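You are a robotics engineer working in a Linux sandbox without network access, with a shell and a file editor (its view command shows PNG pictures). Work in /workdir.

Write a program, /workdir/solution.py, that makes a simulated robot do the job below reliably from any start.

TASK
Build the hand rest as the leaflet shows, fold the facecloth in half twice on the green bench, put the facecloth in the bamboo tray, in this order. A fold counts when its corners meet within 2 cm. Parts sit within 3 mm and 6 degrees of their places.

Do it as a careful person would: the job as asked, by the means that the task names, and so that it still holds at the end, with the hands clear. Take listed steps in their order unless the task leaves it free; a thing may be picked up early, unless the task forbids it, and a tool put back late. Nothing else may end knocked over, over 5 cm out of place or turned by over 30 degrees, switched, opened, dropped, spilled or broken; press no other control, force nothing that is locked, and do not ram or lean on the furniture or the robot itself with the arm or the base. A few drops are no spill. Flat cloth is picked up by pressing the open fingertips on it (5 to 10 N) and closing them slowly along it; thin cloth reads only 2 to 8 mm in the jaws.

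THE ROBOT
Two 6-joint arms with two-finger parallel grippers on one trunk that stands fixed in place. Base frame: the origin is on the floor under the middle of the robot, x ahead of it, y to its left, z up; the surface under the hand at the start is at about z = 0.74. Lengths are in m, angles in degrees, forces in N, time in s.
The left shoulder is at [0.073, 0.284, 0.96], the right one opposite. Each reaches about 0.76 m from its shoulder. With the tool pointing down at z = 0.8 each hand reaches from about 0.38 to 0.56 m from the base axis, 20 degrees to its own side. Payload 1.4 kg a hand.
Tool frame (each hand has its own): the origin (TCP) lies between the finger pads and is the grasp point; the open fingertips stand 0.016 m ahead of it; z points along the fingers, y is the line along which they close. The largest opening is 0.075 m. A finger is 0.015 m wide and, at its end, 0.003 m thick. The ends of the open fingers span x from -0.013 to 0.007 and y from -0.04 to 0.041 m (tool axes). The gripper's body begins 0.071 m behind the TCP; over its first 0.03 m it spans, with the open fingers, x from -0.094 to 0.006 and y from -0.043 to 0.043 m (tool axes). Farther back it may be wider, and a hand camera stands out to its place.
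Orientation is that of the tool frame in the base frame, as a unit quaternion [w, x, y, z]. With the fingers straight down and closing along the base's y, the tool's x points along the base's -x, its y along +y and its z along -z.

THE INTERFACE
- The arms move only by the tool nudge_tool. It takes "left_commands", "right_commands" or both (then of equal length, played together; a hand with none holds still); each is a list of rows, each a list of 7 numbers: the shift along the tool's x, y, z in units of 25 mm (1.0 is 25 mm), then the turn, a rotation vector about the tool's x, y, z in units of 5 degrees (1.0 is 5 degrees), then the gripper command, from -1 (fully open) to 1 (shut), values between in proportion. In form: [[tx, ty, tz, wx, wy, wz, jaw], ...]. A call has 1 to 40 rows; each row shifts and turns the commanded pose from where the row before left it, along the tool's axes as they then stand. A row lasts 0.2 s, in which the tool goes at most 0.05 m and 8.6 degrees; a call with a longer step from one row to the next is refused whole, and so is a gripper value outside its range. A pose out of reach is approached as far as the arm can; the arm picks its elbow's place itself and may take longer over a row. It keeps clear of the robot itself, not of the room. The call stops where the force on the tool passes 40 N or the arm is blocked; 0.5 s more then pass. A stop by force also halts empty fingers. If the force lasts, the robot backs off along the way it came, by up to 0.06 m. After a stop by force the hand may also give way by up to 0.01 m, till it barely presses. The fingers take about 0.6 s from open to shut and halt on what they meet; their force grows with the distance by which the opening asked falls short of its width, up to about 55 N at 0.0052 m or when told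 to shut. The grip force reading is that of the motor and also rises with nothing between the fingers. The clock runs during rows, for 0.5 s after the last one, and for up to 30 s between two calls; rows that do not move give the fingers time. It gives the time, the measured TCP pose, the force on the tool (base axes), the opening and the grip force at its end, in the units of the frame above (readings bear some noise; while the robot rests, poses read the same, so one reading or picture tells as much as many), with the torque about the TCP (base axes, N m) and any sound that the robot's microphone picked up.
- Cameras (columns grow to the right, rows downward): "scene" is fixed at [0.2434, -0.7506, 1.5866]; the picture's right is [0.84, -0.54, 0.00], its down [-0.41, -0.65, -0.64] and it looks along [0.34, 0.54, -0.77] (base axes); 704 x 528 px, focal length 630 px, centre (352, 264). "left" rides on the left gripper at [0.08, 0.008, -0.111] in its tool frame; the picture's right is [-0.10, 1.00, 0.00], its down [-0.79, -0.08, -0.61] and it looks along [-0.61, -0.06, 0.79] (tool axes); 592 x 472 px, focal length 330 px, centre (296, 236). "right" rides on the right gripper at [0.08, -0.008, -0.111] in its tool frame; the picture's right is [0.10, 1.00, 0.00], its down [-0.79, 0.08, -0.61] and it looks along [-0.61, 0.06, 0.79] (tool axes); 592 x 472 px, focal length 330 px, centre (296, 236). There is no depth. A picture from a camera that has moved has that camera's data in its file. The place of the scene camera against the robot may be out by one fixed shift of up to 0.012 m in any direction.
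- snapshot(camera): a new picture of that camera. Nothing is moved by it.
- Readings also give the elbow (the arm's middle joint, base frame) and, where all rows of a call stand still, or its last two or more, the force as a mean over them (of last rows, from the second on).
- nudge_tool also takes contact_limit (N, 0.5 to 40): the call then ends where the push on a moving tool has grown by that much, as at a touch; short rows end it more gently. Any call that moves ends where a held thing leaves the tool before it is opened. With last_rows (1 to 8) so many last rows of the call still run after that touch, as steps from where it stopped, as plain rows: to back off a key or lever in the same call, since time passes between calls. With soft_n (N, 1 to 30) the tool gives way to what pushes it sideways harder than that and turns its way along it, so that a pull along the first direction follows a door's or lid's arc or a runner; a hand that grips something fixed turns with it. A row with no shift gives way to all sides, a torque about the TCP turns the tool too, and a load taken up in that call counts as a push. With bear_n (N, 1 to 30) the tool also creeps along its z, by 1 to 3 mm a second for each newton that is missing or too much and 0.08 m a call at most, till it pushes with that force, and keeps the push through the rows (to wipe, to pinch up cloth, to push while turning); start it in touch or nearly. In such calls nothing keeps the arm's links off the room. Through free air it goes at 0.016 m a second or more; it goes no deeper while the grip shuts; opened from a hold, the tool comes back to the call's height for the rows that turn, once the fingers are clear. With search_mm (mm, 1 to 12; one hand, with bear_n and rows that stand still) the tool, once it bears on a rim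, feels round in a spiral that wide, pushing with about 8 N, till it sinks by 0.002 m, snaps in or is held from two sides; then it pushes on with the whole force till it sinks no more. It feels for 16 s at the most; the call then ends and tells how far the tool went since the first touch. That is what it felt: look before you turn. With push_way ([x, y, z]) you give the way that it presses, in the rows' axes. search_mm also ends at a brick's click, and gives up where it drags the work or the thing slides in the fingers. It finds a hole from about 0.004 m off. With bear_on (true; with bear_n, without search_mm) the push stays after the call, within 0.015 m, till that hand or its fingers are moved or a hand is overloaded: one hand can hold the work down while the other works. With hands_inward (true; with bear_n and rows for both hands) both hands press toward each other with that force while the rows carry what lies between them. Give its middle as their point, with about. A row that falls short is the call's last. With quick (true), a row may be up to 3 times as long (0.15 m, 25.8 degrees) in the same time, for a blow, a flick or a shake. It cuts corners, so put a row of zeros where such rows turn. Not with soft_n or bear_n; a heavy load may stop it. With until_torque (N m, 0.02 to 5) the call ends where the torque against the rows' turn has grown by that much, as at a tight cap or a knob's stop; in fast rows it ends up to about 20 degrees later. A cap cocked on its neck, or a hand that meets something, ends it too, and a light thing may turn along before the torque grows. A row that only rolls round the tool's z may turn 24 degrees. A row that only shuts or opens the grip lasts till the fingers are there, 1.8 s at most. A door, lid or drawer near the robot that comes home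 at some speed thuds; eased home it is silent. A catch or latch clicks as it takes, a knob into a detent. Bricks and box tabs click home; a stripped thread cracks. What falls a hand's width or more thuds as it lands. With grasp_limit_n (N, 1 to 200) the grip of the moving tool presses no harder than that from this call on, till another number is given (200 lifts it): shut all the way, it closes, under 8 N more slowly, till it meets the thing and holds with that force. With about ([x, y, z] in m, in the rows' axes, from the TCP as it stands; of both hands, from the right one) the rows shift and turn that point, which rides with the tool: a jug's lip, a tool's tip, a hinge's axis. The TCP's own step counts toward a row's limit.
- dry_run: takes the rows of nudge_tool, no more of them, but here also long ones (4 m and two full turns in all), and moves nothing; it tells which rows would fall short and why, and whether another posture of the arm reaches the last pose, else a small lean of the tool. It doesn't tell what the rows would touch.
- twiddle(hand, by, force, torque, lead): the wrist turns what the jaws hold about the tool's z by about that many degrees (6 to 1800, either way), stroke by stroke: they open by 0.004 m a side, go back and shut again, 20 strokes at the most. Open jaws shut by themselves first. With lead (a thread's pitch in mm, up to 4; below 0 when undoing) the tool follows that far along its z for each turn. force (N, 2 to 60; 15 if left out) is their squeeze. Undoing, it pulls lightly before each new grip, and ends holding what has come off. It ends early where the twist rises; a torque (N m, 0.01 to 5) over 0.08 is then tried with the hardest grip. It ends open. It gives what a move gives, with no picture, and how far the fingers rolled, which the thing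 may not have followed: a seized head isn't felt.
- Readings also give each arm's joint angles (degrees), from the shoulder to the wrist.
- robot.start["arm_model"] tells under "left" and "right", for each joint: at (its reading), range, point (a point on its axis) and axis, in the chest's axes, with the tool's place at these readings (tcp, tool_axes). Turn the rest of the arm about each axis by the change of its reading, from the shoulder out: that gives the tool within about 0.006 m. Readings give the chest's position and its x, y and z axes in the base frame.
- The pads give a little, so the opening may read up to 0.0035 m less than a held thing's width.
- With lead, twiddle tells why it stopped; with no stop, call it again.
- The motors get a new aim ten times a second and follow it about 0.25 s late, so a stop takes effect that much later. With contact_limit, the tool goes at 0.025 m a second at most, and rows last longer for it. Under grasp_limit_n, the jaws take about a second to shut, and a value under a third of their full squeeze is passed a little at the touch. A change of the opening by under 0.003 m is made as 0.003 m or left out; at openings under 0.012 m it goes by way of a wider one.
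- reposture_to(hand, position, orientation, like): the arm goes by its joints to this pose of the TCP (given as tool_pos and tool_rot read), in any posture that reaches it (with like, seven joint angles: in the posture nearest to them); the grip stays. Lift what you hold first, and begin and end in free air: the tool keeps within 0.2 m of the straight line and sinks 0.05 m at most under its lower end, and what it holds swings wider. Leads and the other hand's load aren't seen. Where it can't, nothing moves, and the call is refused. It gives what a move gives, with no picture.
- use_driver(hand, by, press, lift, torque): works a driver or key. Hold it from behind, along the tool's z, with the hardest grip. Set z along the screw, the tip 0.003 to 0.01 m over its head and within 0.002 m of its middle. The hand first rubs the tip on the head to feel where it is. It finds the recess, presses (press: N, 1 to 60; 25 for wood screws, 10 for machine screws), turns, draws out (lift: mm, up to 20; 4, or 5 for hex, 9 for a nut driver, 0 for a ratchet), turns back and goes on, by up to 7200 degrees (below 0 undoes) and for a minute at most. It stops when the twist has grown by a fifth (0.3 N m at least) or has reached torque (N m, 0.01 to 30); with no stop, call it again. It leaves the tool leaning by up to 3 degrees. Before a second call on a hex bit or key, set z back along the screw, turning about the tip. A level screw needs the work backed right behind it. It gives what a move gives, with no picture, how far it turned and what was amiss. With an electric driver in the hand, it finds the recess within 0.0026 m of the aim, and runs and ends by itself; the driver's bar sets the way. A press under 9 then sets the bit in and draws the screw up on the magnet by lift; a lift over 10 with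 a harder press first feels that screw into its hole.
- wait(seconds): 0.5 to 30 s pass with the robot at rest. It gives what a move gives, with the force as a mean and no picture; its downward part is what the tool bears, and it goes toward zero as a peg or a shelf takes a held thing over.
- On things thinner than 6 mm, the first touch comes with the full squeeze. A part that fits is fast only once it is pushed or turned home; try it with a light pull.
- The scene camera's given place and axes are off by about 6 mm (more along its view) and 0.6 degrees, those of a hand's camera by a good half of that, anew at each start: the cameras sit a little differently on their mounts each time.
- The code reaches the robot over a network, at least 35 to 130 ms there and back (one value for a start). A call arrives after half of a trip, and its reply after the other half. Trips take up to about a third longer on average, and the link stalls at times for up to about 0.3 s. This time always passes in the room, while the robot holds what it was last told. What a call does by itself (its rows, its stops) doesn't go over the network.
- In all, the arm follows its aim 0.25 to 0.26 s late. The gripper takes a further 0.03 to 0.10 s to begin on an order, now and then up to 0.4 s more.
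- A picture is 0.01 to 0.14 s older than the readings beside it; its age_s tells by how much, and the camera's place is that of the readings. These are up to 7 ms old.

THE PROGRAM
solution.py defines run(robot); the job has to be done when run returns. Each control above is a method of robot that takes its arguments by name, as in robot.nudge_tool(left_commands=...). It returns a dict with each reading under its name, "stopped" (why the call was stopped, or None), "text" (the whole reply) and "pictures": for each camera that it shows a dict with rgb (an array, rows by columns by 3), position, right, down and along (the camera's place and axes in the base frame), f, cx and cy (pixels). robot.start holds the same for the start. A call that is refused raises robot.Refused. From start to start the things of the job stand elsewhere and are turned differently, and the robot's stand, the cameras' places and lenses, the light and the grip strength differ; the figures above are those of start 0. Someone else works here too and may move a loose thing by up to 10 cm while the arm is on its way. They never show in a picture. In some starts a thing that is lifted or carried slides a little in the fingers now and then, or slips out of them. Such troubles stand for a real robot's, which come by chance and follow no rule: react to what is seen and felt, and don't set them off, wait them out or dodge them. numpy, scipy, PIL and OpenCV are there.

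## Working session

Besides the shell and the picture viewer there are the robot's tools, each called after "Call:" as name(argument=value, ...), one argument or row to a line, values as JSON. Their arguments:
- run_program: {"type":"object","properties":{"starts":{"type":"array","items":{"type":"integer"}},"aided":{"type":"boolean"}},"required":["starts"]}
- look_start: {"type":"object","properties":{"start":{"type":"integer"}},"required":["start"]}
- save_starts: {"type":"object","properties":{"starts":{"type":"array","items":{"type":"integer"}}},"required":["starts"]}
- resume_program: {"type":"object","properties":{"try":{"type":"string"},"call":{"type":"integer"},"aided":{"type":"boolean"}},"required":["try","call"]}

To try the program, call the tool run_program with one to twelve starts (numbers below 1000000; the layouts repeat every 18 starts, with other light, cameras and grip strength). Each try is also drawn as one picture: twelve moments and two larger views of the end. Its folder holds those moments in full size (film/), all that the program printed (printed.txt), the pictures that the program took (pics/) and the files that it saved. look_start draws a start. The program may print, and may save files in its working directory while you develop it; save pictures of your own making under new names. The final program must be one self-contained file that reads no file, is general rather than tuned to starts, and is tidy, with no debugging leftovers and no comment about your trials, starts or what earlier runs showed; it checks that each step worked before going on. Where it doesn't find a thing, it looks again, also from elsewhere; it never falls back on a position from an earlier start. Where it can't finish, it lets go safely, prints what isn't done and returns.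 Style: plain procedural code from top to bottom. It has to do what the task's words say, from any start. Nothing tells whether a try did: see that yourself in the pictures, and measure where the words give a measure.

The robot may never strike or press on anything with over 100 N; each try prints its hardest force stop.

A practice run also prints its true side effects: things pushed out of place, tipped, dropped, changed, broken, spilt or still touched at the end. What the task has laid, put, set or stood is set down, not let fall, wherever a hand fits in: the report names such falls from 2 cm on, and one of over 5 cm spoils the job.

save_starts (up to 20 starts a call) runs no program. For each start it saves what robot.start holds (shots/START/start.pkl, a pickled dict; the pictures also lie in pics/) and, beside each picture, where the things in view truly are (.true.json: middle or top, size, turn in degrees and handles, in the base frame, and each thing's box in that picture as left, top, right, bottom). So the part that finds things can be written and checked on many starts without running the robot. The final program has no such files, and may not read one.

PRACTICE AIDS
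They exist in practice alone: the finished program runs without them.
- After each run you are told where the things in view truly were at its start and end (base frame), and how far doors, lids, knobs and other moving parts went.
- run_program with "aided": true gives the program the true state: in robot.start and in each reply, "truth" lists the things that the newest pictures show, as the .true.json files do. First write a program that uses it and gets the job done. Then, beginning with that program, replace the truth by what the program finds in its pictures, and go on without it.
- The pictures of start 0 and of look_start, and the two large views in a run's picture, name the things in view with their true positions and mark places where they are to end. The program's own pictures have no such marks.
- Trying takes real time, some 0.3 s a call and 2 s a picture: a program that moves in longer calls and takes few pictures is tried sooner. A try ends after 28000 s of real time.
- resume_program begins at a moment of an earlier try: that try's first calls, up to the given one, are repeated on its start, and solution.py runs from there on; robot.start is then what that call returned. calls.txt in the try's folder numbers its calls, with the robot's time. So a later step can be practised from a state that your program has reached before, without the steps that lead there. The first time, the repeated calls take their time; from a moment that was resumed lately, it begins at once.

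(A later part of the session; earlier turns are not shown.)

```bash
cd /workdir && cat src/i_handle.py
```

```text
# ---------------------------------------------------------------- handling the cloth

SIDE = 0.298
STIFFNESS = np.array([80.0, 80.0, 80.0, 10.0, 10.0, 10.0])
QUARTERS = np.array([[-1, -1, 0], [1, -1, 0], [1, 1, 0], [-1, 1, 0]]) / 2
INSET = 0.022
# How to pinch: the fingers' opening, the inner one's depth beyond the usual, the tool's tilt, the fingertips' height and push,
# the share of the opening by which the hand goes inward while it closes, and the bounds of an opening that shows a good hold.
PINCH = dict(width=0.04, deeper=-0.003, tilt=7, above=0.0, force=7, draw=0.3, least=0.001, most=0.02)
BOTH_LAYERS = dict(PINCH, width=0.046, deeper=0.006, tilt=12, draw=0.45, least=0.0029)
ALL_LAYERS = dict(PINCH, width=0.062, deeper=0.018, tilt=16, draw=0.55, least=0.006, sink=0.9, force=6)
TOP_LAYER, LAYER = dict(PINCH, deeper=0.008, tilt=0), 0.005
# How far on and how high a corner goes while the cloth that hangs from it is laid out.
TRAIL = ((-0.02, 0.385), (0.05, 0.35), (0.11, 0.305), (0.19, 0.225), (0.26, 0.135), (0.35, 0.02))
SIDES = dict(left=(1, 3), right=(-1, 0))
# The way each tool faces when it peels a corner, so that its wrist can then turn the corner over.
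FACING = dict(left=way(0), right=way(90))


def tips(T):
    return apply(T, [0, 0, TIP])


def leaning(hand, p, heading, pitch=0.0, roll=0.0):
    """The fingertips at p, the tool leaning outward as little as the arm needs."""
    outward = heading_of(p - S["arm"][hand]["base"])
    upright = down_pose(p, outward + np.clip(wrap(heading - outward), -105, 105), pitch, roll)[:3, :3]
    best = (-np.inf, None)
    for lean in [*range(0, 61, 2), *range(-2, -21, -2)]:
        R = turn(way(outward - 90), lean) @ upright
        T = frame(R, p - TIP * R[:, 2])
        best = min(best, (slack(hand, T), T), key=lambda option: -option[0])
        if best[0] >= 6:
            break
    return best[1]


def bother(hand, p, *attitude):
    """Cost of having the fingertips at p: a tool that has to lean (at the bench it may not), little reach or little room left."""
    T = leaning(hand, p, *attitude) if p[2] > BENCH_Z else down_pose(p, *attitude) @ frame(np.eye(3), -TIP * UP)
    lean = np.degrees(np.linalg.norm(offset(T, down_pose(p, *attitude))[3:]))
    lacks = 0.035 - gap_to(apply(T, OPEN_GRIPPER), *rest_box()), 0.014 - room_for(shifted(T, 0.017 * UP), 0.046)
    return lean ** 2 / 30 + 10 * max(0, 6 + 2 * (p[2] <= BENCH_Z) - slack(hand, T)) + 3000 * np.maximum(lacks, 0).sum()


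def strain(hand, points):
    """How awkward it is for a hand to have its fingertips at these places."""
    r, z = np.linalg.norm((np.asarray(points) - S["arm"][hand]["base"])[..., :2], axis=-1), np.asarray(points)[..., 2] - BENCH_Z
    lean = np.maximum(r - 0.47 + 2 * z * z, 0) * 215 * (1 - z)
    return lean ** 2 / 30 + 3000 * np.maximum(0.26 - r, 0) + 3000 * np.maximum(0.23 - np.asarray(points)[..., 0], 0)


def beyond(points, T, size):
    """How far these places lie outside the footprint of a box."""
    return (np.abs(apply(inverse(T), points)[..., :2]) - np.array(size[:2]) / 2).max(-1)


def crowding(points):
    """Cost of cloth at these places (the last but one axis) for lying off the free bench or near other things."""
    at = cells(points)
    inside = sample(cv2.distanceTransform(S["free"], cv2.DIST_L2, 3) * MAP_STEP, at, nearest=True)
    lacks = [0.025 - inside, 0.035 - sample(S["distance"], at), 0.035 - beyond(points, tray(), TRAY_SIZE),
             0.08 - beyond(points, seat_pose(BRIDGE), SIZE["bridge"])]
    return 5000 * np.maximum(lacks, 0).max(-1).sum(0) + 60 * (inside == 0).sum(-1)


def squares():
    """Corners of many places for the spread cloth (near right, far right, far left, near left) and the cost of each."""
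    xs, ys, yaws = (a.ravel() for a in np.meshgrid(np.arange(0.3, 0.56, 0.01), np.arange(-0.2, 0.5, 0.01), np.arange(-45, 6, 5)))
    turns = Rotation.from_rotvec(np.outer(np.radians(yaws), UP)).as_matrix()
    corners = np.einsum("nij,kj->nki", turns, SIDE * QUARTERS) + np.column_stack([xs, ys, 0 * xs + CLOTH_Z])[:, None]
    cost = crowding(np.concatenate([corners + s * (np.roll(corners, 1, 1) - corners) for s in (0, 0.25, 0.5, 0.75)], 1))
    cost += 2000 * np.maximum(0.26 - corners[:, :, 0], 0).sum(1) + 2 * strain("right", corners[:, 0]) + 2 * np.maximum(yaws, 0)
    return corners, cost + strain("right", corners[:, :2]).sum(1) + strain("left", corners[:, 2:]).sum(1)


def four_corners(cloth):
    """The outline's outermost points along the two crossed lines on which it is longest, counterclockwise."""
    reach = cloth["outline"] @ np.array([way(heading) for heading in range(0, 360, 2)]).T
    first = reach.max(0).reshape(4, -1).sum(0).argmax()
    return cloth["outline"][reach.argmax(0)[first::45]]


def room_for(T, width):
    """How far the gripper at T keeps from the bench and all that stands on it."""
    at = apply(T, gripper_points(width))
    return min(clearance(at, obstacles()), (sample(S["distance"], cells(at)) + 0.2 * (at[:, 2] - BENCH_Z)).min() - 0.025)


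def plan_pinch(hand, corner, inward, swing, leeway=10, grip=PINCH, beside=None, toward=None):
    """Cost and pose of the best way to set one fingertip on the cloth's corner and the other, lower one outside it on the bench.
    swing: degrees between the way inward and that of the closing; beside: the other hand's pose; toward: a side for the tool to face."""
    spot = corner + (0.026 + 0.005 * abs(swing) / 45) * inward + grip["deeper"] * way(heading_of(inward) + swing)
    tilt, plans = np.radians(grip["tilt"]), []
    for off in (d for d in range(-leeway, leeway + 1, 10) if abs(swing + d) < 56):
        closing = heading_of(inward) + swing + off
        p = np.array([*spot[:2], BENCH_Z + grip["above"]]) + grip["width"] / 2 * (np.sin(tilt) * UP - np.cos(tilt) * way(closing))
        for heading in (closing + 90, closing - 90):
            for pitch in range(-25, 41, 5) if toward is None or way(heading) @ toward > 0 else ():
                R = turn(way(closing - 90), grip["tilt"]) @ down_pose(p, heading, pitch)[:3, :3]
                T = frame(R, p - TIP * R[:, 2])
                reach = min(slack(hand, T), *[slack(hand, shifted(T, v)) + 3 for v in (0.06 * UP, grip["draw"] * grip["width"] * way(closing))])
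                plans.append((off * off / 60 + abs(pitch) + 15 * max(0, 8 - reach) + 0.03 * abs(joints(hand, T)[0][5]), T))
    best = (np.inf, None)
    for cost, T in sorted(plans, key=lambda plan: plan[0]):
        if cost < best[0]:
            room = room_for(shifted(T, 0.017 * UP), grip["width"] + 0.01)
            if beside is not None:
                room = min(room, *[apart({hand: shifted(T, lift * UP), other(hand): beside}) + 0.002 for lift in (0, 0.03, 0.07)])
            best = min(best, (cost + 1e4 * max(0, 0.012 - room), T), key=lambda plan: plan[0])
    return best


def apart(poses):
    """The gap between the two arms."""
    clouds = []
    for hand, T in poses.items():
        links, axes = joint_axes(hand, T)
        parts = ((apply(T, gripper_points(0.045)), 0.01), (walk(links[2:5], 0.03)[0], 0.05), (walk(links[1:3], 0.03)[0], 0.07),
                 (links[4] - np.outer([0.025, 0.05], axes[4]), 0.06))
        clouds.append(np.vstack([np.column_stack([points, np.full(len(points), radius)]) for points, radius in parts]))
    a, b = clouds
    return (np.linalg.norm(a[:, None, :3] - b[:, :3], axis=2) - a[:, None, 3] - b[:, 3]).min()


def hover(hand, T):
    """Go above a pinch and look."""
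    above = leaning(hand, tips(T) + 0.07 * UP, heading_of(-T[:3, 0]))
    travel(hand, shifted(T, 0.07 * UP) if slack(hand, shifted(T, 0.07 * UP)) > 0 else above, width=MAX_OPENING, speed=0.25)
    return look(hand)


def outermost(view, p, inward, reach=0.05, margin=0.0):
    """The cloth's outermost point near p in this picture; None if the cloth does not end there, or within margin of what is hidden."""
    cloth = cloth_in(chart(view))
    if not cloth:
        return None
    off = cloth["outline"] - p
    best = cloth["outline"][(off @ inward + 0.25 * np.linalg.norm(off, axis=1) + 9 * (np.linalg.norm(off, axis=1) > reach)).argmin()]
    cut_off = (np.linalg.norm(cloth["hidden"] - best, axis=1) < margin).any()
    return best if np.linalg.norm(best - p) < reach - 0.005 and not cut_off else None


def pressing(hand, force):
    """The command under which the soft arm's fingertips exert this force on top of what they do, without moving."""
    points, axes = joint_axes(hand, pose(hand))
    torques = (np.cross(tips(pose(hand)) - points, force) * axes).sum(1)
    return bent(hand, S["aim"][hand], torques / STIFFNESS)


def push(hand):
    return S["now"][hand + "_contact_force"][2]


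def touch(hand, T):
    """Come down on T till the fingertips bear lightly; gives the command under which they would just not, or None if they do not get there."""
    for height in (0.025, 0.012, 0.010):
        if height > 0.01 or np.linalg.norm((tips(here(hand)) - tips(T))[:2]) > 0.002:
            correct(hand, shifted(T, height * UP))
    if np.linalg.norm(tips(here(hand)) - tips(T)) > 0.03:
        return None
    free, sag = push(hand), inverse(pose(hand)) @ S["aim"][hand]
    for step in ((tips(here(hand)) - tips(T))[2] + 0.002, 0.005, 0.005, 0.006, 0.006, 0.006):
        before = pose(hand)[2, 3]
        move(hand, shifted(S["aim"][hand], -step * UP), speed=0.04)
        if push(hand) > max(free, 0) + 1.5 and before - pose(hand)[2, 3] < step - 0.0025:
            break
    return pose(hand) @ sag


def close_in_place(hand, closing, grip):
    """Close the fingers by stages, so that the inner one stays where it pins the layers and only the outer one slides."""
    def inner(width):
        return tips(pose(hand)) + width / 2 * pose(hand)[:3, 1] * np.sign(pose(hand)[:3, 1] @ closing)
    widths, spot = np.linspace(grip["width"], 0.013, 8), inner(grip["width"])
    lead = pressing(hand, closing * [1, 1, 0])
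    for before, width in zip(widths, widths[1:]):
        goal = shifted(lead, (spot - inner(width)) * [1, 1, 0] - grip["sink"] * (before - width) * closing[2] * UP)
        play({hand: [blend(S["aim"][hand], goal, 0.7), goal]}, {hand: [(before + width) / 2, width]})
        lead = S["aim"][hand]
        log('   stage', round(1000 * width), mm(inner(width) - spot), S['now'][hand + '_contact_force'], opening(hand), round(np.degrees(np.arcsin(abs(pose(hand)[2, 1]))), 1))  #dev
        if S.get('staged') and round(1000 * width) in S['staged']: cshow('stage')  #dev


def pinch(hand, T, inward, grip):
    """Press the open fingertips on the cloth, close them slowly and lift a little; True if the cloth is held.
    Meanwhile the hand goes inward and sinks, so that the outer finger slides along the bench."""
    closing, width, force = T[:3, 1] * np.sign(T[:3, 1] @ inward), grip["width"], grip["force"]
    slide = width * (grip["draw"] * closing * [1, 1, 0] - 0.3 * closing[2] * UP)
    S["jaw"][hand] = width
    unloaded = touch(hand, T)
    if unloaded is None:
        return False
    log('  touched', hand, mm(tips(here(hand)) - tips(T)), round(push(hand), 1))  #dev
    S.setdefault('touch', {})[hand] = (here(hand), grip, force, S['truth'], inward)  #dev
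    light, touched, lacking = S["aim"][hand], pose(hand), force - push(hand)
    if lacking > 0:
        move(hand, pressing(hand, -max(lacking, 1.5) * UP), speed=0.04)
    elif lacking < -2:
        light = blend(unloaded, light, force / push(hand))
        move(hand, light, speed=0.04)
    if "sink" in grip:
        close_in_place(hand, closing, grip)
    else:
        stages = np.linspace(0, 1, 8)[1:]
        play({hand: [shifted(S["aim"][hand], s * slide) for s in stages]}, {hand: width * (1 - stages)})
    set_jaws(hand, 0.0)
    log('  shut', hand, mm(tips(here(hand)) - tips(T)), S['now'][hand + '_contact_force'], opening(hand))  #dev
    if opening(hand) > grip["most"]:
        move(hand, shifted(light, pose(hand)[:3, 3] - touched[:3, 3]), speed=0.05)
        return False
    if opening(hand) < 0.003 and grip["tilt"] < 11 and not grip["above"]:
        feel_bench(hand, BENCH_Z + 0.001)
    eased = shifted(light, pose(hand)[:3, 3] - touched[:3, 3])
    move(hand, eased, shifted(eased, 0.01 * UP), speed=0.05)
    return opening(hand) > grip["least"]


def holds_cloth(hand):
    return opening(hand) > 0.001


def escape(hand, path):
    """How far each of these commands has to give way, aside or upward, to keep the gripper off the hand rest, and which way."""
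    clouds, (B, size) = [apply(true_pose(hand, T), gripper_points(0.05)) for T in path], rest_box()
    tip = apply(inverse(B), tips(path[np.argmin([gap_to(cloud, B, size) for cloud in clouds])]))
    aside = B[:3, :3] @ unit((tip - np.clip(tip, -np.array(size) / 2, np.array(size) / 2)) * [1, 1, 0])
    return min((([next((d for d in np.arange(0, 0.15, 0.003) if gap_to(cloud + d * v, B, size) > 0.014), 0.15) for cloud in clouds], v)
                for v in (aside, UP)), key=lambda option: max(option[0]))


def glide(legs, speed, widths=None):
    """Move the hands through their commanded poses, giving way wherever a gripper would come near the hand rest."""
    paths = route(legs, speed)
    for hand, path in paths.items():
        needs, away = escape(hand, path)
        if max(needs): log('  STEERED', hand, mm([max(needs), needs[-1]]), away.round(1))  #dev
        rows = np.arange(len(path))
        shifts = np.minimum((needs - 0.008 * np.abs(rows - rows[:, None])).max(1), 0.008 * (rows + 1))
        paths[hand] = [shifted(T, d * away) for T, d in zip(path, shifts)]
    return play(paths, widths and {hand: np.linspace(*widths[hand], len(path)) for hand, path in paths.items()})


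def let_go(hands, onward=(0, 0, 0), sweep_by=0.015, width=0.04):
    """Open the fingers and lift them off the cloth; onward: the way in which the held edge is to fall."""
    if not hands:
        return
    aims = {hand: true_pose(hand, S["aim"][hand]) for hand in hands}
    aside = {hand: T[:3, 1] * np.sign(T[:3, 1] @ onward) for hand, T in aims.items()}

    def moved(hand, more=0.0):
        shift = width / 2 * aside[hand] * [1, 1, np.sign(aside[hand][2])] + more
        return reading_for(hand, within_reach(hand, shifted(aims[hand], shift)))
    glide({hand: [moved(hand)] for hand in hands}, 0.04, {hand: np.maximum([0.012, width], S["jaw"][hand]) for hand in hands})
    cshow('opened')  #dev
    glide({hand: [moved(hand, sweep_by * np.array(onward) + z * UP) for z in (0.02, 0.065)] for hand in hands}, 0.07)
    for hand in hands:
        rise(hand, aims[hand][2, 3] + 0.04 - here(hand)[2, 3])


def make_room(poses):
    """The commands for these poses, with two tools tilted away from each other about their fingertips as far as the arms need."""
    best = {hand: reading_for(hand, T) for hand, T in poses.items()}
    if len(poses) < 2:
        return best
    across = np.cross(UP, tips(poses["left"]) - tips(poses["right"]))
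    for tilt, axis in ((tilt, axis) for tilt in range(3, 25, 3) for axis in (across, way(180))):
< truncated lines 270-303 >
...for hand, p in places.items() if holds_cloth(hand)], default=0)
        if height > 0.03:
            ahead = np.clip(0.5 - max(p[0] for p in places.values()), 0, 0.8 * height)
            carry({hand: [(np.array([p[0] + s * ahead, p[1], CLOTH_Z + z]), facing(hand)) for s, z in ((0.4, 0.8 * height), (1, 0.02))]
                   for hand, p in places.items()})
    let_go(hands)


def facing(hand):
    """The heading of a hand's tool, were it stood upright."""
    R = here(hand)[:3, :3]
    return heading_of(-Rotation.align_vectors([-UP], [R[:, 2]])[0].as_matrix() @ R[:, 0])


def target_for(corners, inertia=1500):
    """The square to spread the cloth on, as a place for each of its corners; inertia weighs the way there."""
    places, cost = squares()
    ways = np.array([((places - np.roll(corners, -k, 0)) ** 2).sum((1, 2)) for k in range(4)])
    total = cost + inertia * ways.min(0)
    for _ in range(12):
        best = total.argmin()
        if plan_pair(places[best])[0] < 50:
            break
        total += 15 * (np.linalg.norm(places - places[best], axis=2).max(1) < 0.035)
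    log('target', places[best].mean(0)[:2], 'cost', round(cost[best]), 'of', round(cost.min()))  #dev
    return np.roll(places[best], ways[:, best].argmin(), 0)


def seize(hand, corner, inward, swings, leeway=10, grip=PINCH, beside=None, toward=None):
    """Find a corner of the cloth from above and pinch it, trying each swing in turn.
    Gives by how much this hand saw it off the given place, or None if it holds nothing."""
    off = np.zeros(3)
    for swing, (harder, steeper) in zip(swings, ((0, 0), (2, 3), (2, -2))):
        tried = dict(grip, force=grip["force"] + harder, tilt=grip["tilt"] + steeper)

        def plan():
            return plan_pinch(hand, corner + off, inward, swing, leeway, tried, None if beside is None else shifted(beside, off), toward)
        cost, T = plan()
        seen = outermost(hover(hand, T), corner + off, inward) if cost < 200 else None
        log('  seize', hand, round(cost), None if seen is None else mm(seen - corner)[:2])  #dev
        if seen is None:
            break
        T, off = shifted(T, seen - corner - off), seen - corner
        if room_for(shifted(T, 0.017 * UP), grip["width"]) < 0.008 or slack(hand, T) < 3:
            cost, T = plan()
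            log('  replanned', round(cost))  #dev
        if cost < 130:
            if pinch(hand, T, way(heading_of(inward) + swing), tried):
                return off
            let_go([hand], -inward, 0.0)
    return None


def stroke(hand, start, end, layers=1):
    """Fingertip places and headings along a straight stroke over the bench."""
    points = [(start + s * (end - start)) * [1, 1, 0] + (BENCH_Z + LAYER * layers - 0.002) * UP for s in np.linspace(0, 1, 5)]
    return [(p, heading_of(p - S["arm"][hand]["base"])) for p in points]


def stroke_cost(hand, start, end):
    return sum(bother(hand, *stop) for stop in stroke(hand, start, end)[::2])


def pull(hand, start, end, layers=1):
    """Set the shut fingertips on the cloth and slide it along the bench."""
    park(other(hand))
    poses = [leaning(hand, *stop) for stop in stroke(hand, start, end, layers)]
    travel(hand, leaning(hand, tips(poses[0]) + 0.07 * UP, heading_of(-poses[0][:3, 0])), width=0.0, speed=0.25)
    if touch(hand, poses[0]) is not None:
        press = (S["aim"][hand] - reading_for(hand, poses[0]))[2, 3] - 0.002
        glide({hand: [shifted(reading_for(hand, T), press * UP) for T in poses]}, 0.07)
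        log('  pulled', hand, mm(press * UP)[2], mm(tips(here(hand)) - end), S['now'][hand + '_contact_force'])  #dev
    rise(hand, 0.05)


def spot_on(cloth, corner, margin=0.018):
    """The place nearest to a corner that lies well on the cloth."""
    spots = places(np.argwhere(cv2.erode(cloth["mask"], disc(margin)))[:, ::-1])
    return spots[np.linalg.norm(spots - corner, axis=1).argmin()] if len(spots) else cloth["middle"]


def dragged(cloth, start, shift):
    """How the cloth moves as a whole when it is drawn along at one place."""
    T = np.eye(4)
    for _ in range(5):
        p, arm = apply(T, start), T[:3, :3] @ (start - cloth["middle"])
        R = turn(UP, np.degrees(np.cross(arm, shift / 5)[2] / (arm @ arm + cloth["area"] / 6)))
        T = frame(R, p + shift / 5 - R @ p) @ T
    return T


def shove(cloth, fault, layers=1):
    """Draw the cloth along by its leading edge so that fault, a cost of the way it moves, gets least; gives where it then lies."""
    plans, rim = [], cloth["outline"][::len(cloth["outline"]) // 16]
    for outward in range(0, 360, 30):
        start = spot_on(cloth, cloth["middle"] + 0.3 * way(outward), 0.018 + 0.004 * layers)
        for shift in (length * way(outward + swing) for length in (0.04, 0.08, 0.13) for swing in (-75, -50, -25, 0, 25, 50, 75)):
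            T = dragged(cloth, start, shift)
            plans.append((fault(T) + 100 * np.linalg.norm(shift), T, start, start + shift))
    best = (np.inf,)
    for cost, T, start, end in sorted(plans, key=lambda plan: plan[0])[:60]:
        cost += crowding(apply(T, rim)) / 2 if cost < best[0] else 0
        for hand in HANDS if cost < best[0] else ():
            best = min(best, (cost + stroke_cost(hand, start, end) / 8, T, hand, start, end), key=lambda plan: plan[0])
    log('shove', round(fault(np.eye(4))), '->', round(fault(best[1])), round(best[0]), best[2], best[3][:2].round(2), best[4][:2].round(2))  #dev
    pull(*best[2:], layers)
    return apply(best[1], cloth["middle"])


def axes_of(corners):
    """The directions ahead and to the left along the sides of a four-cornered piece."""
    ahead, left = corners[1] + corners[2] - corners[0] - corners[3], corners[2] + corners[3] - corners[0] - corners[1]
    ahead = unit(unit(ahead) + np.cross(unit(left), UP))
    return ahead, np.cross(UP, ahead)


def in_order(corners, ahead=-20):
    """The corners as near right, far right, far left and near left."""
    return max((np.roll(corners, k, 0) for k in range(4)), key=lambda c: axes_of(c)[0] @ way(ahead))


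def plan_pair(corners):
    """Cost of pinching the two near corners from the front, and the right hand's pose for it."""
    ahead, left = axes_of(corners)
    guess = leaning("right", corners[0] + INSET * left, heading_of(left), 20)
    first, T = plan_pinch("left", corners[3], unit(ahead - left), 45, beside=guess, toward=left)
    second, T = plan_pinch("right", corners[0], unit(ahead + left), -45, beside=T)
    log('pair', round(first), round(second), 'yaw', round(heading_of(ahead)))  #dev
    return first + second, T


def seize_pair(corners, swings, beside, **options):
    """Pinch both near corners; gives by how much each hand saw its own off its place, or None with both hands empty.
    beside: where the second hand is going to be; options: how each hand is to pinch, in the order of the hands."""
    ahead, left = axes_of(corners)
    offs = {}
    park(list(options)[1])
    for hand in options:
        side, near = SIDES[hand]
        off = seize(hand, corners[near], unit(ahead - side * left), side * np.array(swings), beside=beside, **options[hand])
        if off is None:
            return let_go(list(offs), -ahead, 0.0)
        offs[hand], beside = off, shifted(here(hand), -off)
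    return offs


def twist(hand, inward, goal):
    """The turn of a hand that brings the finger that stood inward on the cloth to the side of goal."""
    closing = here(hand)[:3, 1]
    return wrap(heading_of(goal) - heading_of(closing * np.sign(closing @ inward)))


def lay_out(square, width, twists, offs):
    """Lift the cloth by the two held corners till it hangs free, and lay it out on the square."""
    ahead, left = axes_of(square)
    rise, lay = {}, {}
    for hand, (side, _) in SIDES.items():
        start, heading, middle = tips(here(hand)), facing(hand), square.mean(0) + side * width / 2 * left + offs.get(hand, 0) / 2
        outward = heading_of(middle - S["arm"][hand]["base"])
        turned = np.clip(wrap(heading - outward) + twists[hand], -110, 110) - wrap(heading - outward)
        pitch = -10 * side * way(heading + turned) @ left
        top = middle - 0.185 * ahead + 0.305 * UP
        rise[hand] = [(start + (top - start) * [s ** 2, s ** 2, s], heading + s * turned, pitch) for s in np.linspace(0, 1, 7)[1:]]
        lay[hand] = [(middle + s * ahead + z * UP, heading + turned, pitch)
                     for s, z in ((-0.165, 0.28), (-0.115, 0.255), (-0.07, 0.225), (-0.01, 0.165), (0.045, 0.105), (0.1, 0.045), (0.135, 0.008))]
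        log('  turn', hand, round(heading), round(turned))  #dev
    if carry(rise, 0.12) or any(map(holds_cloth, HANDS)) and tips(here("left"))[2] > CLOTH_Z + 0.15:
        cshow('hung')  #dev
        if carry(lay, 0.1):
            return let_go(HANDS, ahead)
    set_down(HANDS)


def hang_and_lay(corners):
    """Pinch the cloth's near corners and lay it out anew; gives where it then lies."""
    (ahead, left), square = axes_of(corners), in_order(target_for(corners, 0))
    offs = seize_pair(corners, (45, 0, -45), plan_pair(corners)[1], left={}, right={})
    if not offs:
        return corners.mean(0)
    cshow('gripped')  #dev
    width = min(np.linalg.norm(corners[0] - corners[3]) + 0.01, SIDE) - 2 * INSET - 0.004
    lay_out(square, width, {hand: twist(hand, ahead - side * left, axes_of(square)[0]) for hand, (side, _) in SIDES.items()}, offs)
    return square.mean(0)


def is_flat(cloth, corners):
    """Whether the cloth is spread, with both of its near corners free."""
    size, near = np.sqrt(cloth["area"]), corners[[0, 3]]
    log('shape', mm(np.linalg.norm(corners - np.roll(corners, 1, 0), axis=1)[:3]), mm(np.linalg.norm(near - cloth["middle"], axis=1)), 'area', round(size * 1000))  #dev
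    return size > SIDE - 0.009 and np.linalg.norm(near[0] - near[1]) > size - 0.012 and np.linalg.norm(near - cloth["middle"], axis=1).min() > 0.2


def stretch(cloth, corners):
    """Draw the corner that most needs it outward; gives where the cloth then lies."""
    goals, plans = target_for(corners), []
    for corner, goal, weight in zip(corners, goals, (1, 0.3, 0.3, 1)):
        inward, start = unit(cloth["middle"] - corner), spot_on(cloth, corner)
        need = weight * ((corner - goal) @ inward + 0.5 * np.linalg.norm(goal - corner))
        for hand in HANDS:
            cost = stroke_cost(hand, start, start + goal - corner) / 8000 + 0.01 * (hand != nearest_hand(cloth["middle"]))
            plans.append((cost - need, hand, start, start + goal - corner))
    log('pull', [round(1000 * p[0]) for p in plans], *[np.round(x[:2], 2) for x in min(plans, key=lambda plan: plan[0])[2:]])  #dev
    pull(*min(plans, key=lambda plan: plan[0])[1:])
    return (cloth["middle"] + goals.mean(0)) / 2


def present(cloth, corners):
    """Move the cloth as a whole so that a long side of it lies where both hands can take it; gives where it then lies."""
    square, sides = in_order(target_for(corners, 0)), []
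    goal, along = (square[0] + square[3]) / 2 + 0.02 * axes_of(square)[0], heading_of(square[0] - square[3])
    for turned in (np.roll(corners, k, 0) for k in range(4)):
        middle, side = (turned[0] + turned[3]) / 2, turned[0] - turned[3]
        there = (turned - middle) @ turn(UP, along - heading_of(side)).T + goal
        sides.append((min(plan_pair(there)[0], 200) - 1000 * min(np.linalg.norm(side), 0.26), middle, side))

    def fault(T):
        return min(cost + 700 * np.linalg.norm(apply(T, middle) - goal) + abs(wrap(heading_of(T[:3, :3] @ side) - along)) for cost, middle, side in sides)
    return shove(cloth, fault)


def peel(hand, corner, inward, layers, beside=None):
    """Pinch only the top layer at a corner of the folded cloth, trying anew where the hold is too thick; True if something is held."""
    top = dict(TOP_LAYER, above=LAYER * layers, most=0.0044)
    grips = [top, dict(top, deeper=0.022, force=5), dict(top, width=0.03, force=4), dict(top, most=0.02)] if layers > 1 else [PINCH] * 2
    for grip in grips:
        held = seize(hand, corner, inward, (0,), 40, grip, beside, FACING[hand]) is not None
        log('PEEL', hand, layers, grips.index(grip), held, opening(hand)); cshow('peeled')  #dev
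        if held:
            break
    return held


def shake_out(hand, cloth):
    """Hang the cloth by the top layer of a corner, so that it falls open, and lay it out; gives where it then lies."""
    corners = in_order(four_corners(cloth))
    corner = corners[SIDES[hand][1]]
    park(other(hand))
    log('SHAKE')  #dev
    if not peel(hand, corner, unit(cloth["middle"] - corner), 2):
        return cloth["middle"]
    square = in_order(target_for(corners, 0))
    start, near = tips(here(hand)), square[SIDES[hand][1]]
    onward = unit(square.mean(0) - near)
    path = [start + [0, 0, 0.1], (start + near) / 2 + 0.3 * UP] + [near + s * onward + z * UP for s, z in TRAIL]
    if carry({hand: [(p, facing(hand)) for p in path]}, 0.13):
        let_go([hand], onward)
    else:
        set_down([hand])
    return square.mean(0)


def reopen(cloth, layers):
    """Take the two uppermost corners of the strip or the packet, one in each hand, and lay the cloth out; gives where it then lies."""
    corners = box_of(cloth)
    (ahead, left), square = axes_of(corners), in_order(target_for(corners, 0))
    corner, face, aside = (corners[0], 1, 0.2 * left) if layers == 2 else (corners[1], -1, 0.14 * left - 0.11 * ahead)
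    inward = unit(left + face * ahead)
    park("right")
    log('REOPEN', layers)  #dev
    if not peel("left", corner, inward, layers):
        return cloth["middle"]
    start, twists = tips(here("left")), dict(left=twist("left", inward, left) + 90 * face)
    path = [(start + s * aside + z * UP, facing("left")) for s, z in ((0.05, 0.04), (0.4, 0.09), (1, 0.08))]
    if carry({"left": path}) and peel("right", corner, inward, layers - 1, here("left")):
        lay_out(square, SIDE - 2 * INSET - 0.015, dict(twists, right=twist("right", inward, face * ahead)), {})
        return square.mean(0)
    set_down(["left"])
    return cloth["middle"]


def peeling_cost(corners):
    ahead, left = axes_of(corners)
    return max(plan_pinch(hand, corners[1], unit(left - ahead), 0, 30, dict(TOP_LAYER, above=4 * LAYER), None, FACING[hand])[0] for hand in HANDS)


def fetch(cloth, cost_of, bearable):
    """Slide the packet till the cost of working on it, which goes by its corners, is bearable; gives the cloth."""
    for _ in range(2):
        corners = box_of(cloth)
        log('  fetch', round(cost_of(corners)))  #dev
        if cost_of(corners) < bearable:
            break
        shifts = [np.array([x, y, 0]) for x in (0, -0.05, -0.1) for y in (-0.08, -0.04, 0, 0.04)]
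        goals = corners + min(shifts, key=lambda shift: cost_of(corners + shift) + 300 * np.linalg.norm(shift))
        cloth = survey(shove(cloth, lambda T: 2000 * np.linalg.norm(apply(T, corners) - goals, axis=1).mean(), 4))
    return cloth
```

```bash
cd /workdir && sed -n 266,306p src/i_handle.py; cat src/i_then_fold.py
```

```text
    if len(poses) < 2:
        return best
    across = np.cross(UP, tips(poses["left"]) - tips(poses["right"]))
    for tilt, axis in ((tilt, axis) for tilt in range(3, 25, 3) for axis in (across, way(180))):
        if apart(best) > 0.006:
            break
        turns = {hand: turn(axis, SIDES[hand][0] * tilt) for hand in HANDS}
        tilted = {hand: frame(turns[hand], tips(T) - turns[hand] @ tips(T)) @ T for hand, T in poses.items()}
        best = max(best, {hand: reading_for(hand, T if slack(hand, T) > 2 else poses[hand]) for hand, T in tilted.items()}, key=apart)
    if tilt > 3: log('  room', tilt, round(1000 * apart(best)))  #dev
    return best


def stand(hand, p, *attitude):
    """The pose for a stop on the way, moved off the hand rest if need be."""
    T = leaning(hand, p, *attitude)
    (need,), away = escape(hand, [reading_for(hand, T)])
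    if need: log('  MOVED', hand, mm([need]), away.round(1))  #dev
    return leaning(hand, p + need * away, *attitude) if need else T


def carry(paths, speed=0.1):
    """Take the fingertips of each hand through its places, each with the tool's attitude; True if all went well.
    A place that an arm does not reach is left out."""
    stages = [make_room({hand: stand(hand, *stop) for hand, stop in zip(paths, stops)}) for stops in zip(*paths.values())]
    while stages:
        reply = glide({hand: [stage[hand] for stage in stages] for hand in paths}, speed)
        gaps = [sum(np.linalg.norm(tips(stage[hand]) - tips(pose(hand))) for hand in paths) for stage in stages]
        stages = stages[np.argmin(gaps) + 1:] if reply["short"] and all(map(holds_cloth, paths)) else []
    arrived = all(np.linalg.norm(tips(here(hand)) - path[-1][0]) < 0.04 for hand, path in paths.items())
    return arrived and not reply["stopped"] and all(map(holds_cloth, paths))


def set_down(hands):
    """Lower what is held to the bench, drawing it away from the bench's near edge, and let it go."""
    for _ in range(2):
        places = {hand: tips(here(hand)) for hand in hands}
        height = max([p[2] - CLOTH_Z for hand, p in places.items() if holds_cloth(hand)], default=0)
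        if height > 0.03:
            ahead = np.clip(0.5 - max(p[0] for p in places.values()), 0, 0.8 * height)
            carry({hand: [(np.array([p[0] + s * ahead, p[1], CLOTH_Z + z]), facing(hand)) for s, z in ((0.4, 0.8 * height), (1, 0.02))]


# ---------------------------------------------------------------- folding

# The first fold has its frame (x ahead, y left) at the near right corner of the strip that it makes. Its path: how far to the left
# and how high the held edge goes. ENDS: where the fingertips end, from the corners that they meet. The upper layer is laid
# a centimetre ahead of the lower one, which the longer way round the second crease then uses up.
LAY = ((0.005, 0.28), (0.055, 0.255), (0.098, 0.225), (0.155, 0.165), (0.2, 0.105), (0.16, 0.09))
ROLLS = dict(left=-20, right=30)
ENDS = dict(left=np.array([0.004, 0.012, 0.015]), right=np.array([0.025, 0.013, 0.015]))
# The second fold: the hands' height while they roll the crease on, the crease's radius, and how far from the far edge it is to stop.
# HIDDEN: how far to the right the strip's edge lies where the hand's camera loses it.
ROLLING, CREASE, HALF, HIDDEN = 0.066, 0.014, 0.157, 0.05


def box_of(cloth):
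    """The corners of the least rectangle round the cloth, in order."""
    box = cv2.boxPoints(cv2.minAreaRect(cloth["outline"][:, :2].astype(np.float32))).astype(float)
    box = np.column_stack([box, np.full(4, CLOTH_Z)])
    return in_order(box if np.cross(box[1] - box[0], box[2] - box[1])[2] > 0 else box[::-1], 5)


def stops_of(F, out, z, width=SIDE - 2 * INSET):
    """Each hand's place and attitude in the first fold, with the held edge this far to the left and this high."""
    return {hand: (apply(F, [(SIDE + side * width) / 2, out, z]), heading_of(F[:3, 0]), 0, ROLLS[hand]) for hand, (side, _) in SIDES.items()}


def plan_drag(F):
    """Cost and length of the best pull toward the robot for a strip that lies at F, so that its far end is within easy reach."""
    yaw, best = heading_of(F[:3, 0]), (np.inf, 0.0)
    for drag in np.arange(0, 0.151, 0.015):
        far = F @ frame(np.eye(3), [SIDE - drag, 0, 0])
        cost = 3200 * drag ** 2 + bother("right", apply(far, [-0.015, INSET, 0.02]), yaw + 90, 30)
        if cost < best[0]:
            cost += bother("right", apply(far, [0.02, INSET, 0.04]), yaw + 90, 30) + bother("right", far[:3, 3], yaw + 45, 0, 17)
            best = min(best, (cost + bother("left", apply(far, [-0.015, SIDE / 2 - INSET, 0.02]), yaw - 90, 35), drag))
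    return best


def strip_cost(F):
    """How awkward it is to make the first fold at F, and then the second."""
    yaw = heading_of(F[:3, 0])
    cost = crowding(apply(F, [(a, b, 0) for a in np.linspace(0, SIDE, 5) for b in (0, 0.2)])) + 0.05 * (yaw - 5) ** 2
    for out, z in ((-0.015, 0.305), (0.195, 0.105), (0.0, 0.01)):
        stops = stops_of(F, out, z)
        cost += sum(bother(hand, *stop) for hand, stop in stops.items())
        cost += 4000 * max(0, 0.015 - apart({hand: leaning(hand, *stop) for hand, stop in stops.items()}))
    cost += 2 * bother("left", apply(F, [-0.005, 0.13, -0.005]), yaw - 90, 35, 12) + 2 * bother("right", apply(F, [0, 0.01, -0.005]), yaw + 90, 30, -12)
    return cost + plan_drag(F)[0]


def strip_place():
    """The best frame for the first fold, found in steps of a centimetre and five degrees."""
    known = {}

    def place(x, y, yaw):
        return frame(turn(UP, 5 * yaw), [0.01 * x, 0.01 * y, CLOTH_Z])

    def cost(step):
        if step not in known:
            known[step] = strip_cost(place(*step)) + 25 * max(0, 30 - step[0])
        return known[step]
    best = min([(x, y, 1) for x in (30, 33) for y in (-2, 4, 10, 16)], key=cost)
    for _ in range(20):
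        best = min([best] + [tuple(best + sign * np.array(d)) for sign in (1, -1) for d in ((1, 0, 0), (0, 1, 0), (0, 0, 1), (1, 1, 0), (0, 1, -1))], key=cost)
    log('strip', np.array(best), round(cost(best)), np.round(plan_drag(place(*best)), 3))  #dev
    return place(*best)


def hang(F, offs):
    """Lift the held edge till the cloth hangs free and swing it to where the first fold begins; gives the hands' distance, or None."""
    starts = {hand: tips(here(hand)) - offs[hand] for hand in HANDS}
    line, width = heading_of(starts["left"] - starts["right"]), np.linalg.norm((starts["left"] - starts["right"])[:2])
    ends, paths = stops_of(F, -0.018, 0.305, width), {hand: [] for hand in HANDS}
    for s, t in ((0.02, 0), (0.1, 0), (0.25, 0), (0.6, 0), (0.9, 0), (1, 0.2), (1, 0.4), (1, 0.6), (1, 0.8), (1, 1)):
        p = starts["right"] + (ends["right"][0] - starts["right"]) * [t, t, s]
        across = way(line + t * wrap(heading_of(F[:3, 0]) - line))
        for hand, (_, heading, pitch, roll) in ends.items():
            paths[hand].append((p + offs[hand] + width * across * (hand == "left"), facing(hand) + t * wrap(heading - facing(hand)), pitch, t * roll))
    return width if carry(paths, 0.12) else None


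def come_down(ends):
    """Bring the fingertips of both hands to these places, as nearly as the cloth between them allows."""
    line = unit(ends["left"] - ends["right"])
    for _ in range(2):
        lacks = {hand: end - tips(here(hand)) for hand, end in ends.items()}
        pull = max((lacks["left"] - lacks["right"]) @ line / 2, 0) * line
        glide({hand: [shifted(S["aim"][hand], lack - SIDES[hand][0] * pull)] for hand, lack in lacks.items()}, 0.04)
    log('  miss', [(mm(ends[hand] - tips(here(hand))).tolist(), opening(hand)) for hand in ends])  #dev
    cshow('over'); snap('right', 'landing')  #dev


def land_first(F, offs):
    """Bring the held corners down on the lower ones, which each hand looks at while it can see its own; False if the near one is not seen.
    A corner that is not seen is taken to lie as far ahead of its usual place as the other."""
    ahead, left, stops = F[:3, 0], F[:3, 1], stops_of(F, 0, 0)
    usual = {hand: apply(F, [(SIDE - 0.008) * (hand == "left"), 0.01, 0]) + offs[hand] for hand in HANDS}
    marks, sighted, inward = dict(usual), {}, dict(left=unit(2.2 * left - ahead), right=unit(left + ahead))
    for hands, reach, back, z in ((["left"], 0.1, 0.083, 0.06), (HANDS, 0.075, 0.03, 0.04), (["right"], 0.05, 0.009, 0.016), (["right"], 0.025, 0, 0)):
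        seen = {hand: outermost(look(hand), marks[hand], inward[hand], reach, 0.004) for hand in hands}
        log('  marks', {hand[0]: (None if p is None else mm(F[:3, :3].T @ (p - usual[hand]))[:2].round().tolist(), opening(hand)) for hand, p in seen.items()})  #dev
        sighted.update({hand: p for hand, p in seen.items() if p is not None})
        moved = next(((p - usual[hand]) @ ahead for hand, p in sighted.items()), 0)
        marks = {hand: sighted.get(hand, usual[hand] + moved * ahead) for hand in HANDS}
        ends = {hand: mark + F[:3, :3] @ ENDS[hand] for hand, mark in marks.items()}
        ends["right"] += 0.5 * np.clip((marks["right"] - usual["right"]) @ left, 0, 0.04) * left
        if back and not carry({hand: [(end + back * left + z * UP, *stops[hand][1:])] for hand, end in ends.items()}, 0.07):
            return False
    if "right" in sighted:
        come_down(ends)
    return "right" in sighted


def first_fold(cloth):
    """Hang the spread cloth by its near corners, swing it a quarter round, lay half of it out to the left and bring the rest back
    over it, so that a strip lies lengthwise ahead; gives where it then lies."""
    corners, F = in_order(four_corners(cloth)), strip_place()
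    options = dict(toward=axes_of(corners)[1])
    offs = seize_pair(corners, (45, 45, 35), plan_pair(corners)[1], left=options, right=options)
    if not offs:
        return cloth["middle"]
    cshow('pinched')  #dev
    for _ in range(3):
        width = hang(F, offs)
        cshow('hang')  #dev
        rows = [stops_of(F, out, z, width or 0) for out, z in LAY]
        if not (width and carry({hand: [(stops[hand][0] + offs[hand], *stops[hand][1:]) for stops in rows] for hand in HANDS}, 0.09)):
            break
        cshow('laid')  #dev
        if land_first(F, offs):
            let_go(HANDS, -F[:3, 1])
            return apply(F, [SIDE / 2, SIDE / 4, 0])
        if not all(map(holds_cloth, HANDS)):
            break
    set_down(HANDS)
    return apply(F, [SIDE / 2, SIDE / 4, 0])


def under(hand, heading):
    """A frame on the cloth beneath a hand's fingertips."""
    return frame(turn(UP, heading), tips(here(hand)) * [1, 1, 0] + CLOTH_Z * UP)


def see_crease(F):
    """How far the strip's far edge lies ahead of F and of the crease behind it, and its right edge; each None if it is not seen."""
    view = look("right")
    snap('left', 'crease')  #dev
    cloth, eye = cloth_in(chart(view)), apply(inverse(F), view["T"][:3, 3])
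    far, rear = (cloth and border(cloth, F, *side) for side in ((0, -0.01, 0.06), (180, -0.08, 0.01)))
    side = cloth and border(cloth, F, -90, 0.03 - rear[0] if rear else -0.06, far[0] - 0.015 if far else 0.015)
    if not (far and rear):
        log('  nocrease', far, rear, side)  #dev
        return far and far[0], None, side
    slant = np.arctan2(eye[0] + rear[0], eye[2])
    length = far[0] + rear[0] - CREASE * (np.tan(slant) + 1 / np.cos(slant) - np.pi / 2)
    log('  crease z %d far %d/%d rear %d/%d D %d' % (1000 * (tips(here('right'))[2] - CLOTH_Z), 1000 * far[0], far[1], 1000 * rear[0], rear[1], 1000 * length), side and 'side %d/%d' % (1000 * side[0], side[1]), opening('left'), opening('right'))  #dev
    return far[0], length, side


def land_second(heading, across, inset, attitudes):
    """Roll the crease on till it halves the strip, then lay the held end on the far one; False if the crease is not seen or the hold is lost.
    across: the way from the right hand to the left one; inset: how far from the right edge the right hand holds."""
    def step(F, ahead, left, z):
        ends = dict(right=apply(F, [ahead, left, z]), left=apply(F, across + [ahead, left, z]))
        lags = {hand: tips(S["aim"][hand]) - tips(pose(hand)) for hand in HANDS}
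        return carry({hand: [(end + lags[hand], *attitudes[hand])] for hand, end in ends.items()}, 0.06) and ends

    def aside(side, at):
        return inset - 0.005 - (side[0] - at * np.tan(np.radians(side[1])) if side else HIDDEN)
    for gain in (1.5, 2, 2, 2, 2):
        F = under("right", heading)
        far, length, side = see_crease(F)
        if length is None:
            if not step(F, 0.01, 0, ROLLING - 0.01):
                return False
            continue
        lacking = max(min(length - HALF, (far - 0.064) / gain), 0)
        if lacking < 0.003:
            break
        if not step(F, gain * lacking, aside(side, gain * lacking), ROLLING):
            return False
    if length is None:
        return False
    left = aside(side, far)
    if not step(F, 2 * lacking + 0.018, left, 0.036):
        return False
    cshow('low')  #dev
    end, F = apply(F, [far, left, 0]), under("right", heading)
    side, end = see_crease(F)[2], apply(inverse(F), end)
    ends = step(F, end[0] - 0.032, np.clip(aside(side, end[0]), end[1] - 0.008, end[1] + 0.008) if side else end[1], 0.02)
    if ends:
        come_down(ends)
    return bool(ends)


def second_fold(cloth):
    """Pinch both layers at the strip's two near corners, draw it nearer and take them over onto the far ones; gives where it then lies."""
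    corners = box_of(cloth)
    ahead, left = axes_of(corners)
    drag = plan_drag(frame(turn(UP, heading_of(ahead)), corners[0]))[1]
    beside = leaning("left", corners[3] + 0.01 * ahead - 0.03 * left, heading_of(-left), 35)
    offs = seize_pair(corners, (45, 45, 45), beside, right=dict(toward=left, leeway=0, grip=BOTH_LAYERS),
                      left=dict(toward=-left, leeway=0, grip=dict(BOTH_LAYERS, least=0.001)))
    if not offs:
        return cloth["middle"]
    cshow('pinched')  #dev
    starts = {hand: under(hand, 0)[:3, 3] for hand in HANDS}
    held = cloth_in(chart(look("right")))
    edge = held and border(held, under("right", heading_of(ahead)), -90, 0.035, 0.12)
    inset = np.clip(edge[0] - 0.05 * np.tan(np.radians(edge[1])), 0.005, 0.04) if edge else INSET
    attitudes = {hand: (heading_of(-side * left), np.degrees(np.arcsin(-side * here(hand)[:3, 2] @ left))) for hand, (side, _) in SIDES.items()}
    far = corners[1] + offs["right"] * [1, 1, 0] - max(drag - 0.03, 0) * ahead
    length = (far - starts["right"]) @ ahead
    lift = [(0, 0.04 + 0.3 * drag), (0, 0.055 + drag)] if drag else [(0.01, 0.025), (0.05, 0.06)]
    arc = lift + [(max(length - 0.19, 0), 0.075 + 0.35 * drag), (length - 0.15, 0.1), (length - 0.125, 0.095), (length - 0.105, ROLLING + 0.004)]
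    across = np.array([(offs["left"] - offs["right"]) @ ahead, (starts["left"] - starts["right"]) @ left + 0.005, 0])
    log('  drag', drag, round(length, 3), mm(across), [round(a[1]) for a in attitudes.values()], 'inset', mm([inset]), edge)  #dev
    laid = carry({hand: [(starts[hand] + s * ahead + z * UP, *attitudes[hand]) for s, z in arc] for hand in HANDS}, 0.08)
    cshow('laid')  #dev
    if laid and land_second(heading_of(ahead), across, inset, attitudes):
        let_go(HANDS, ahead)
    else:
        set_down(HANDS)
    return far - SIDE / 4 * (ahead - left)
```

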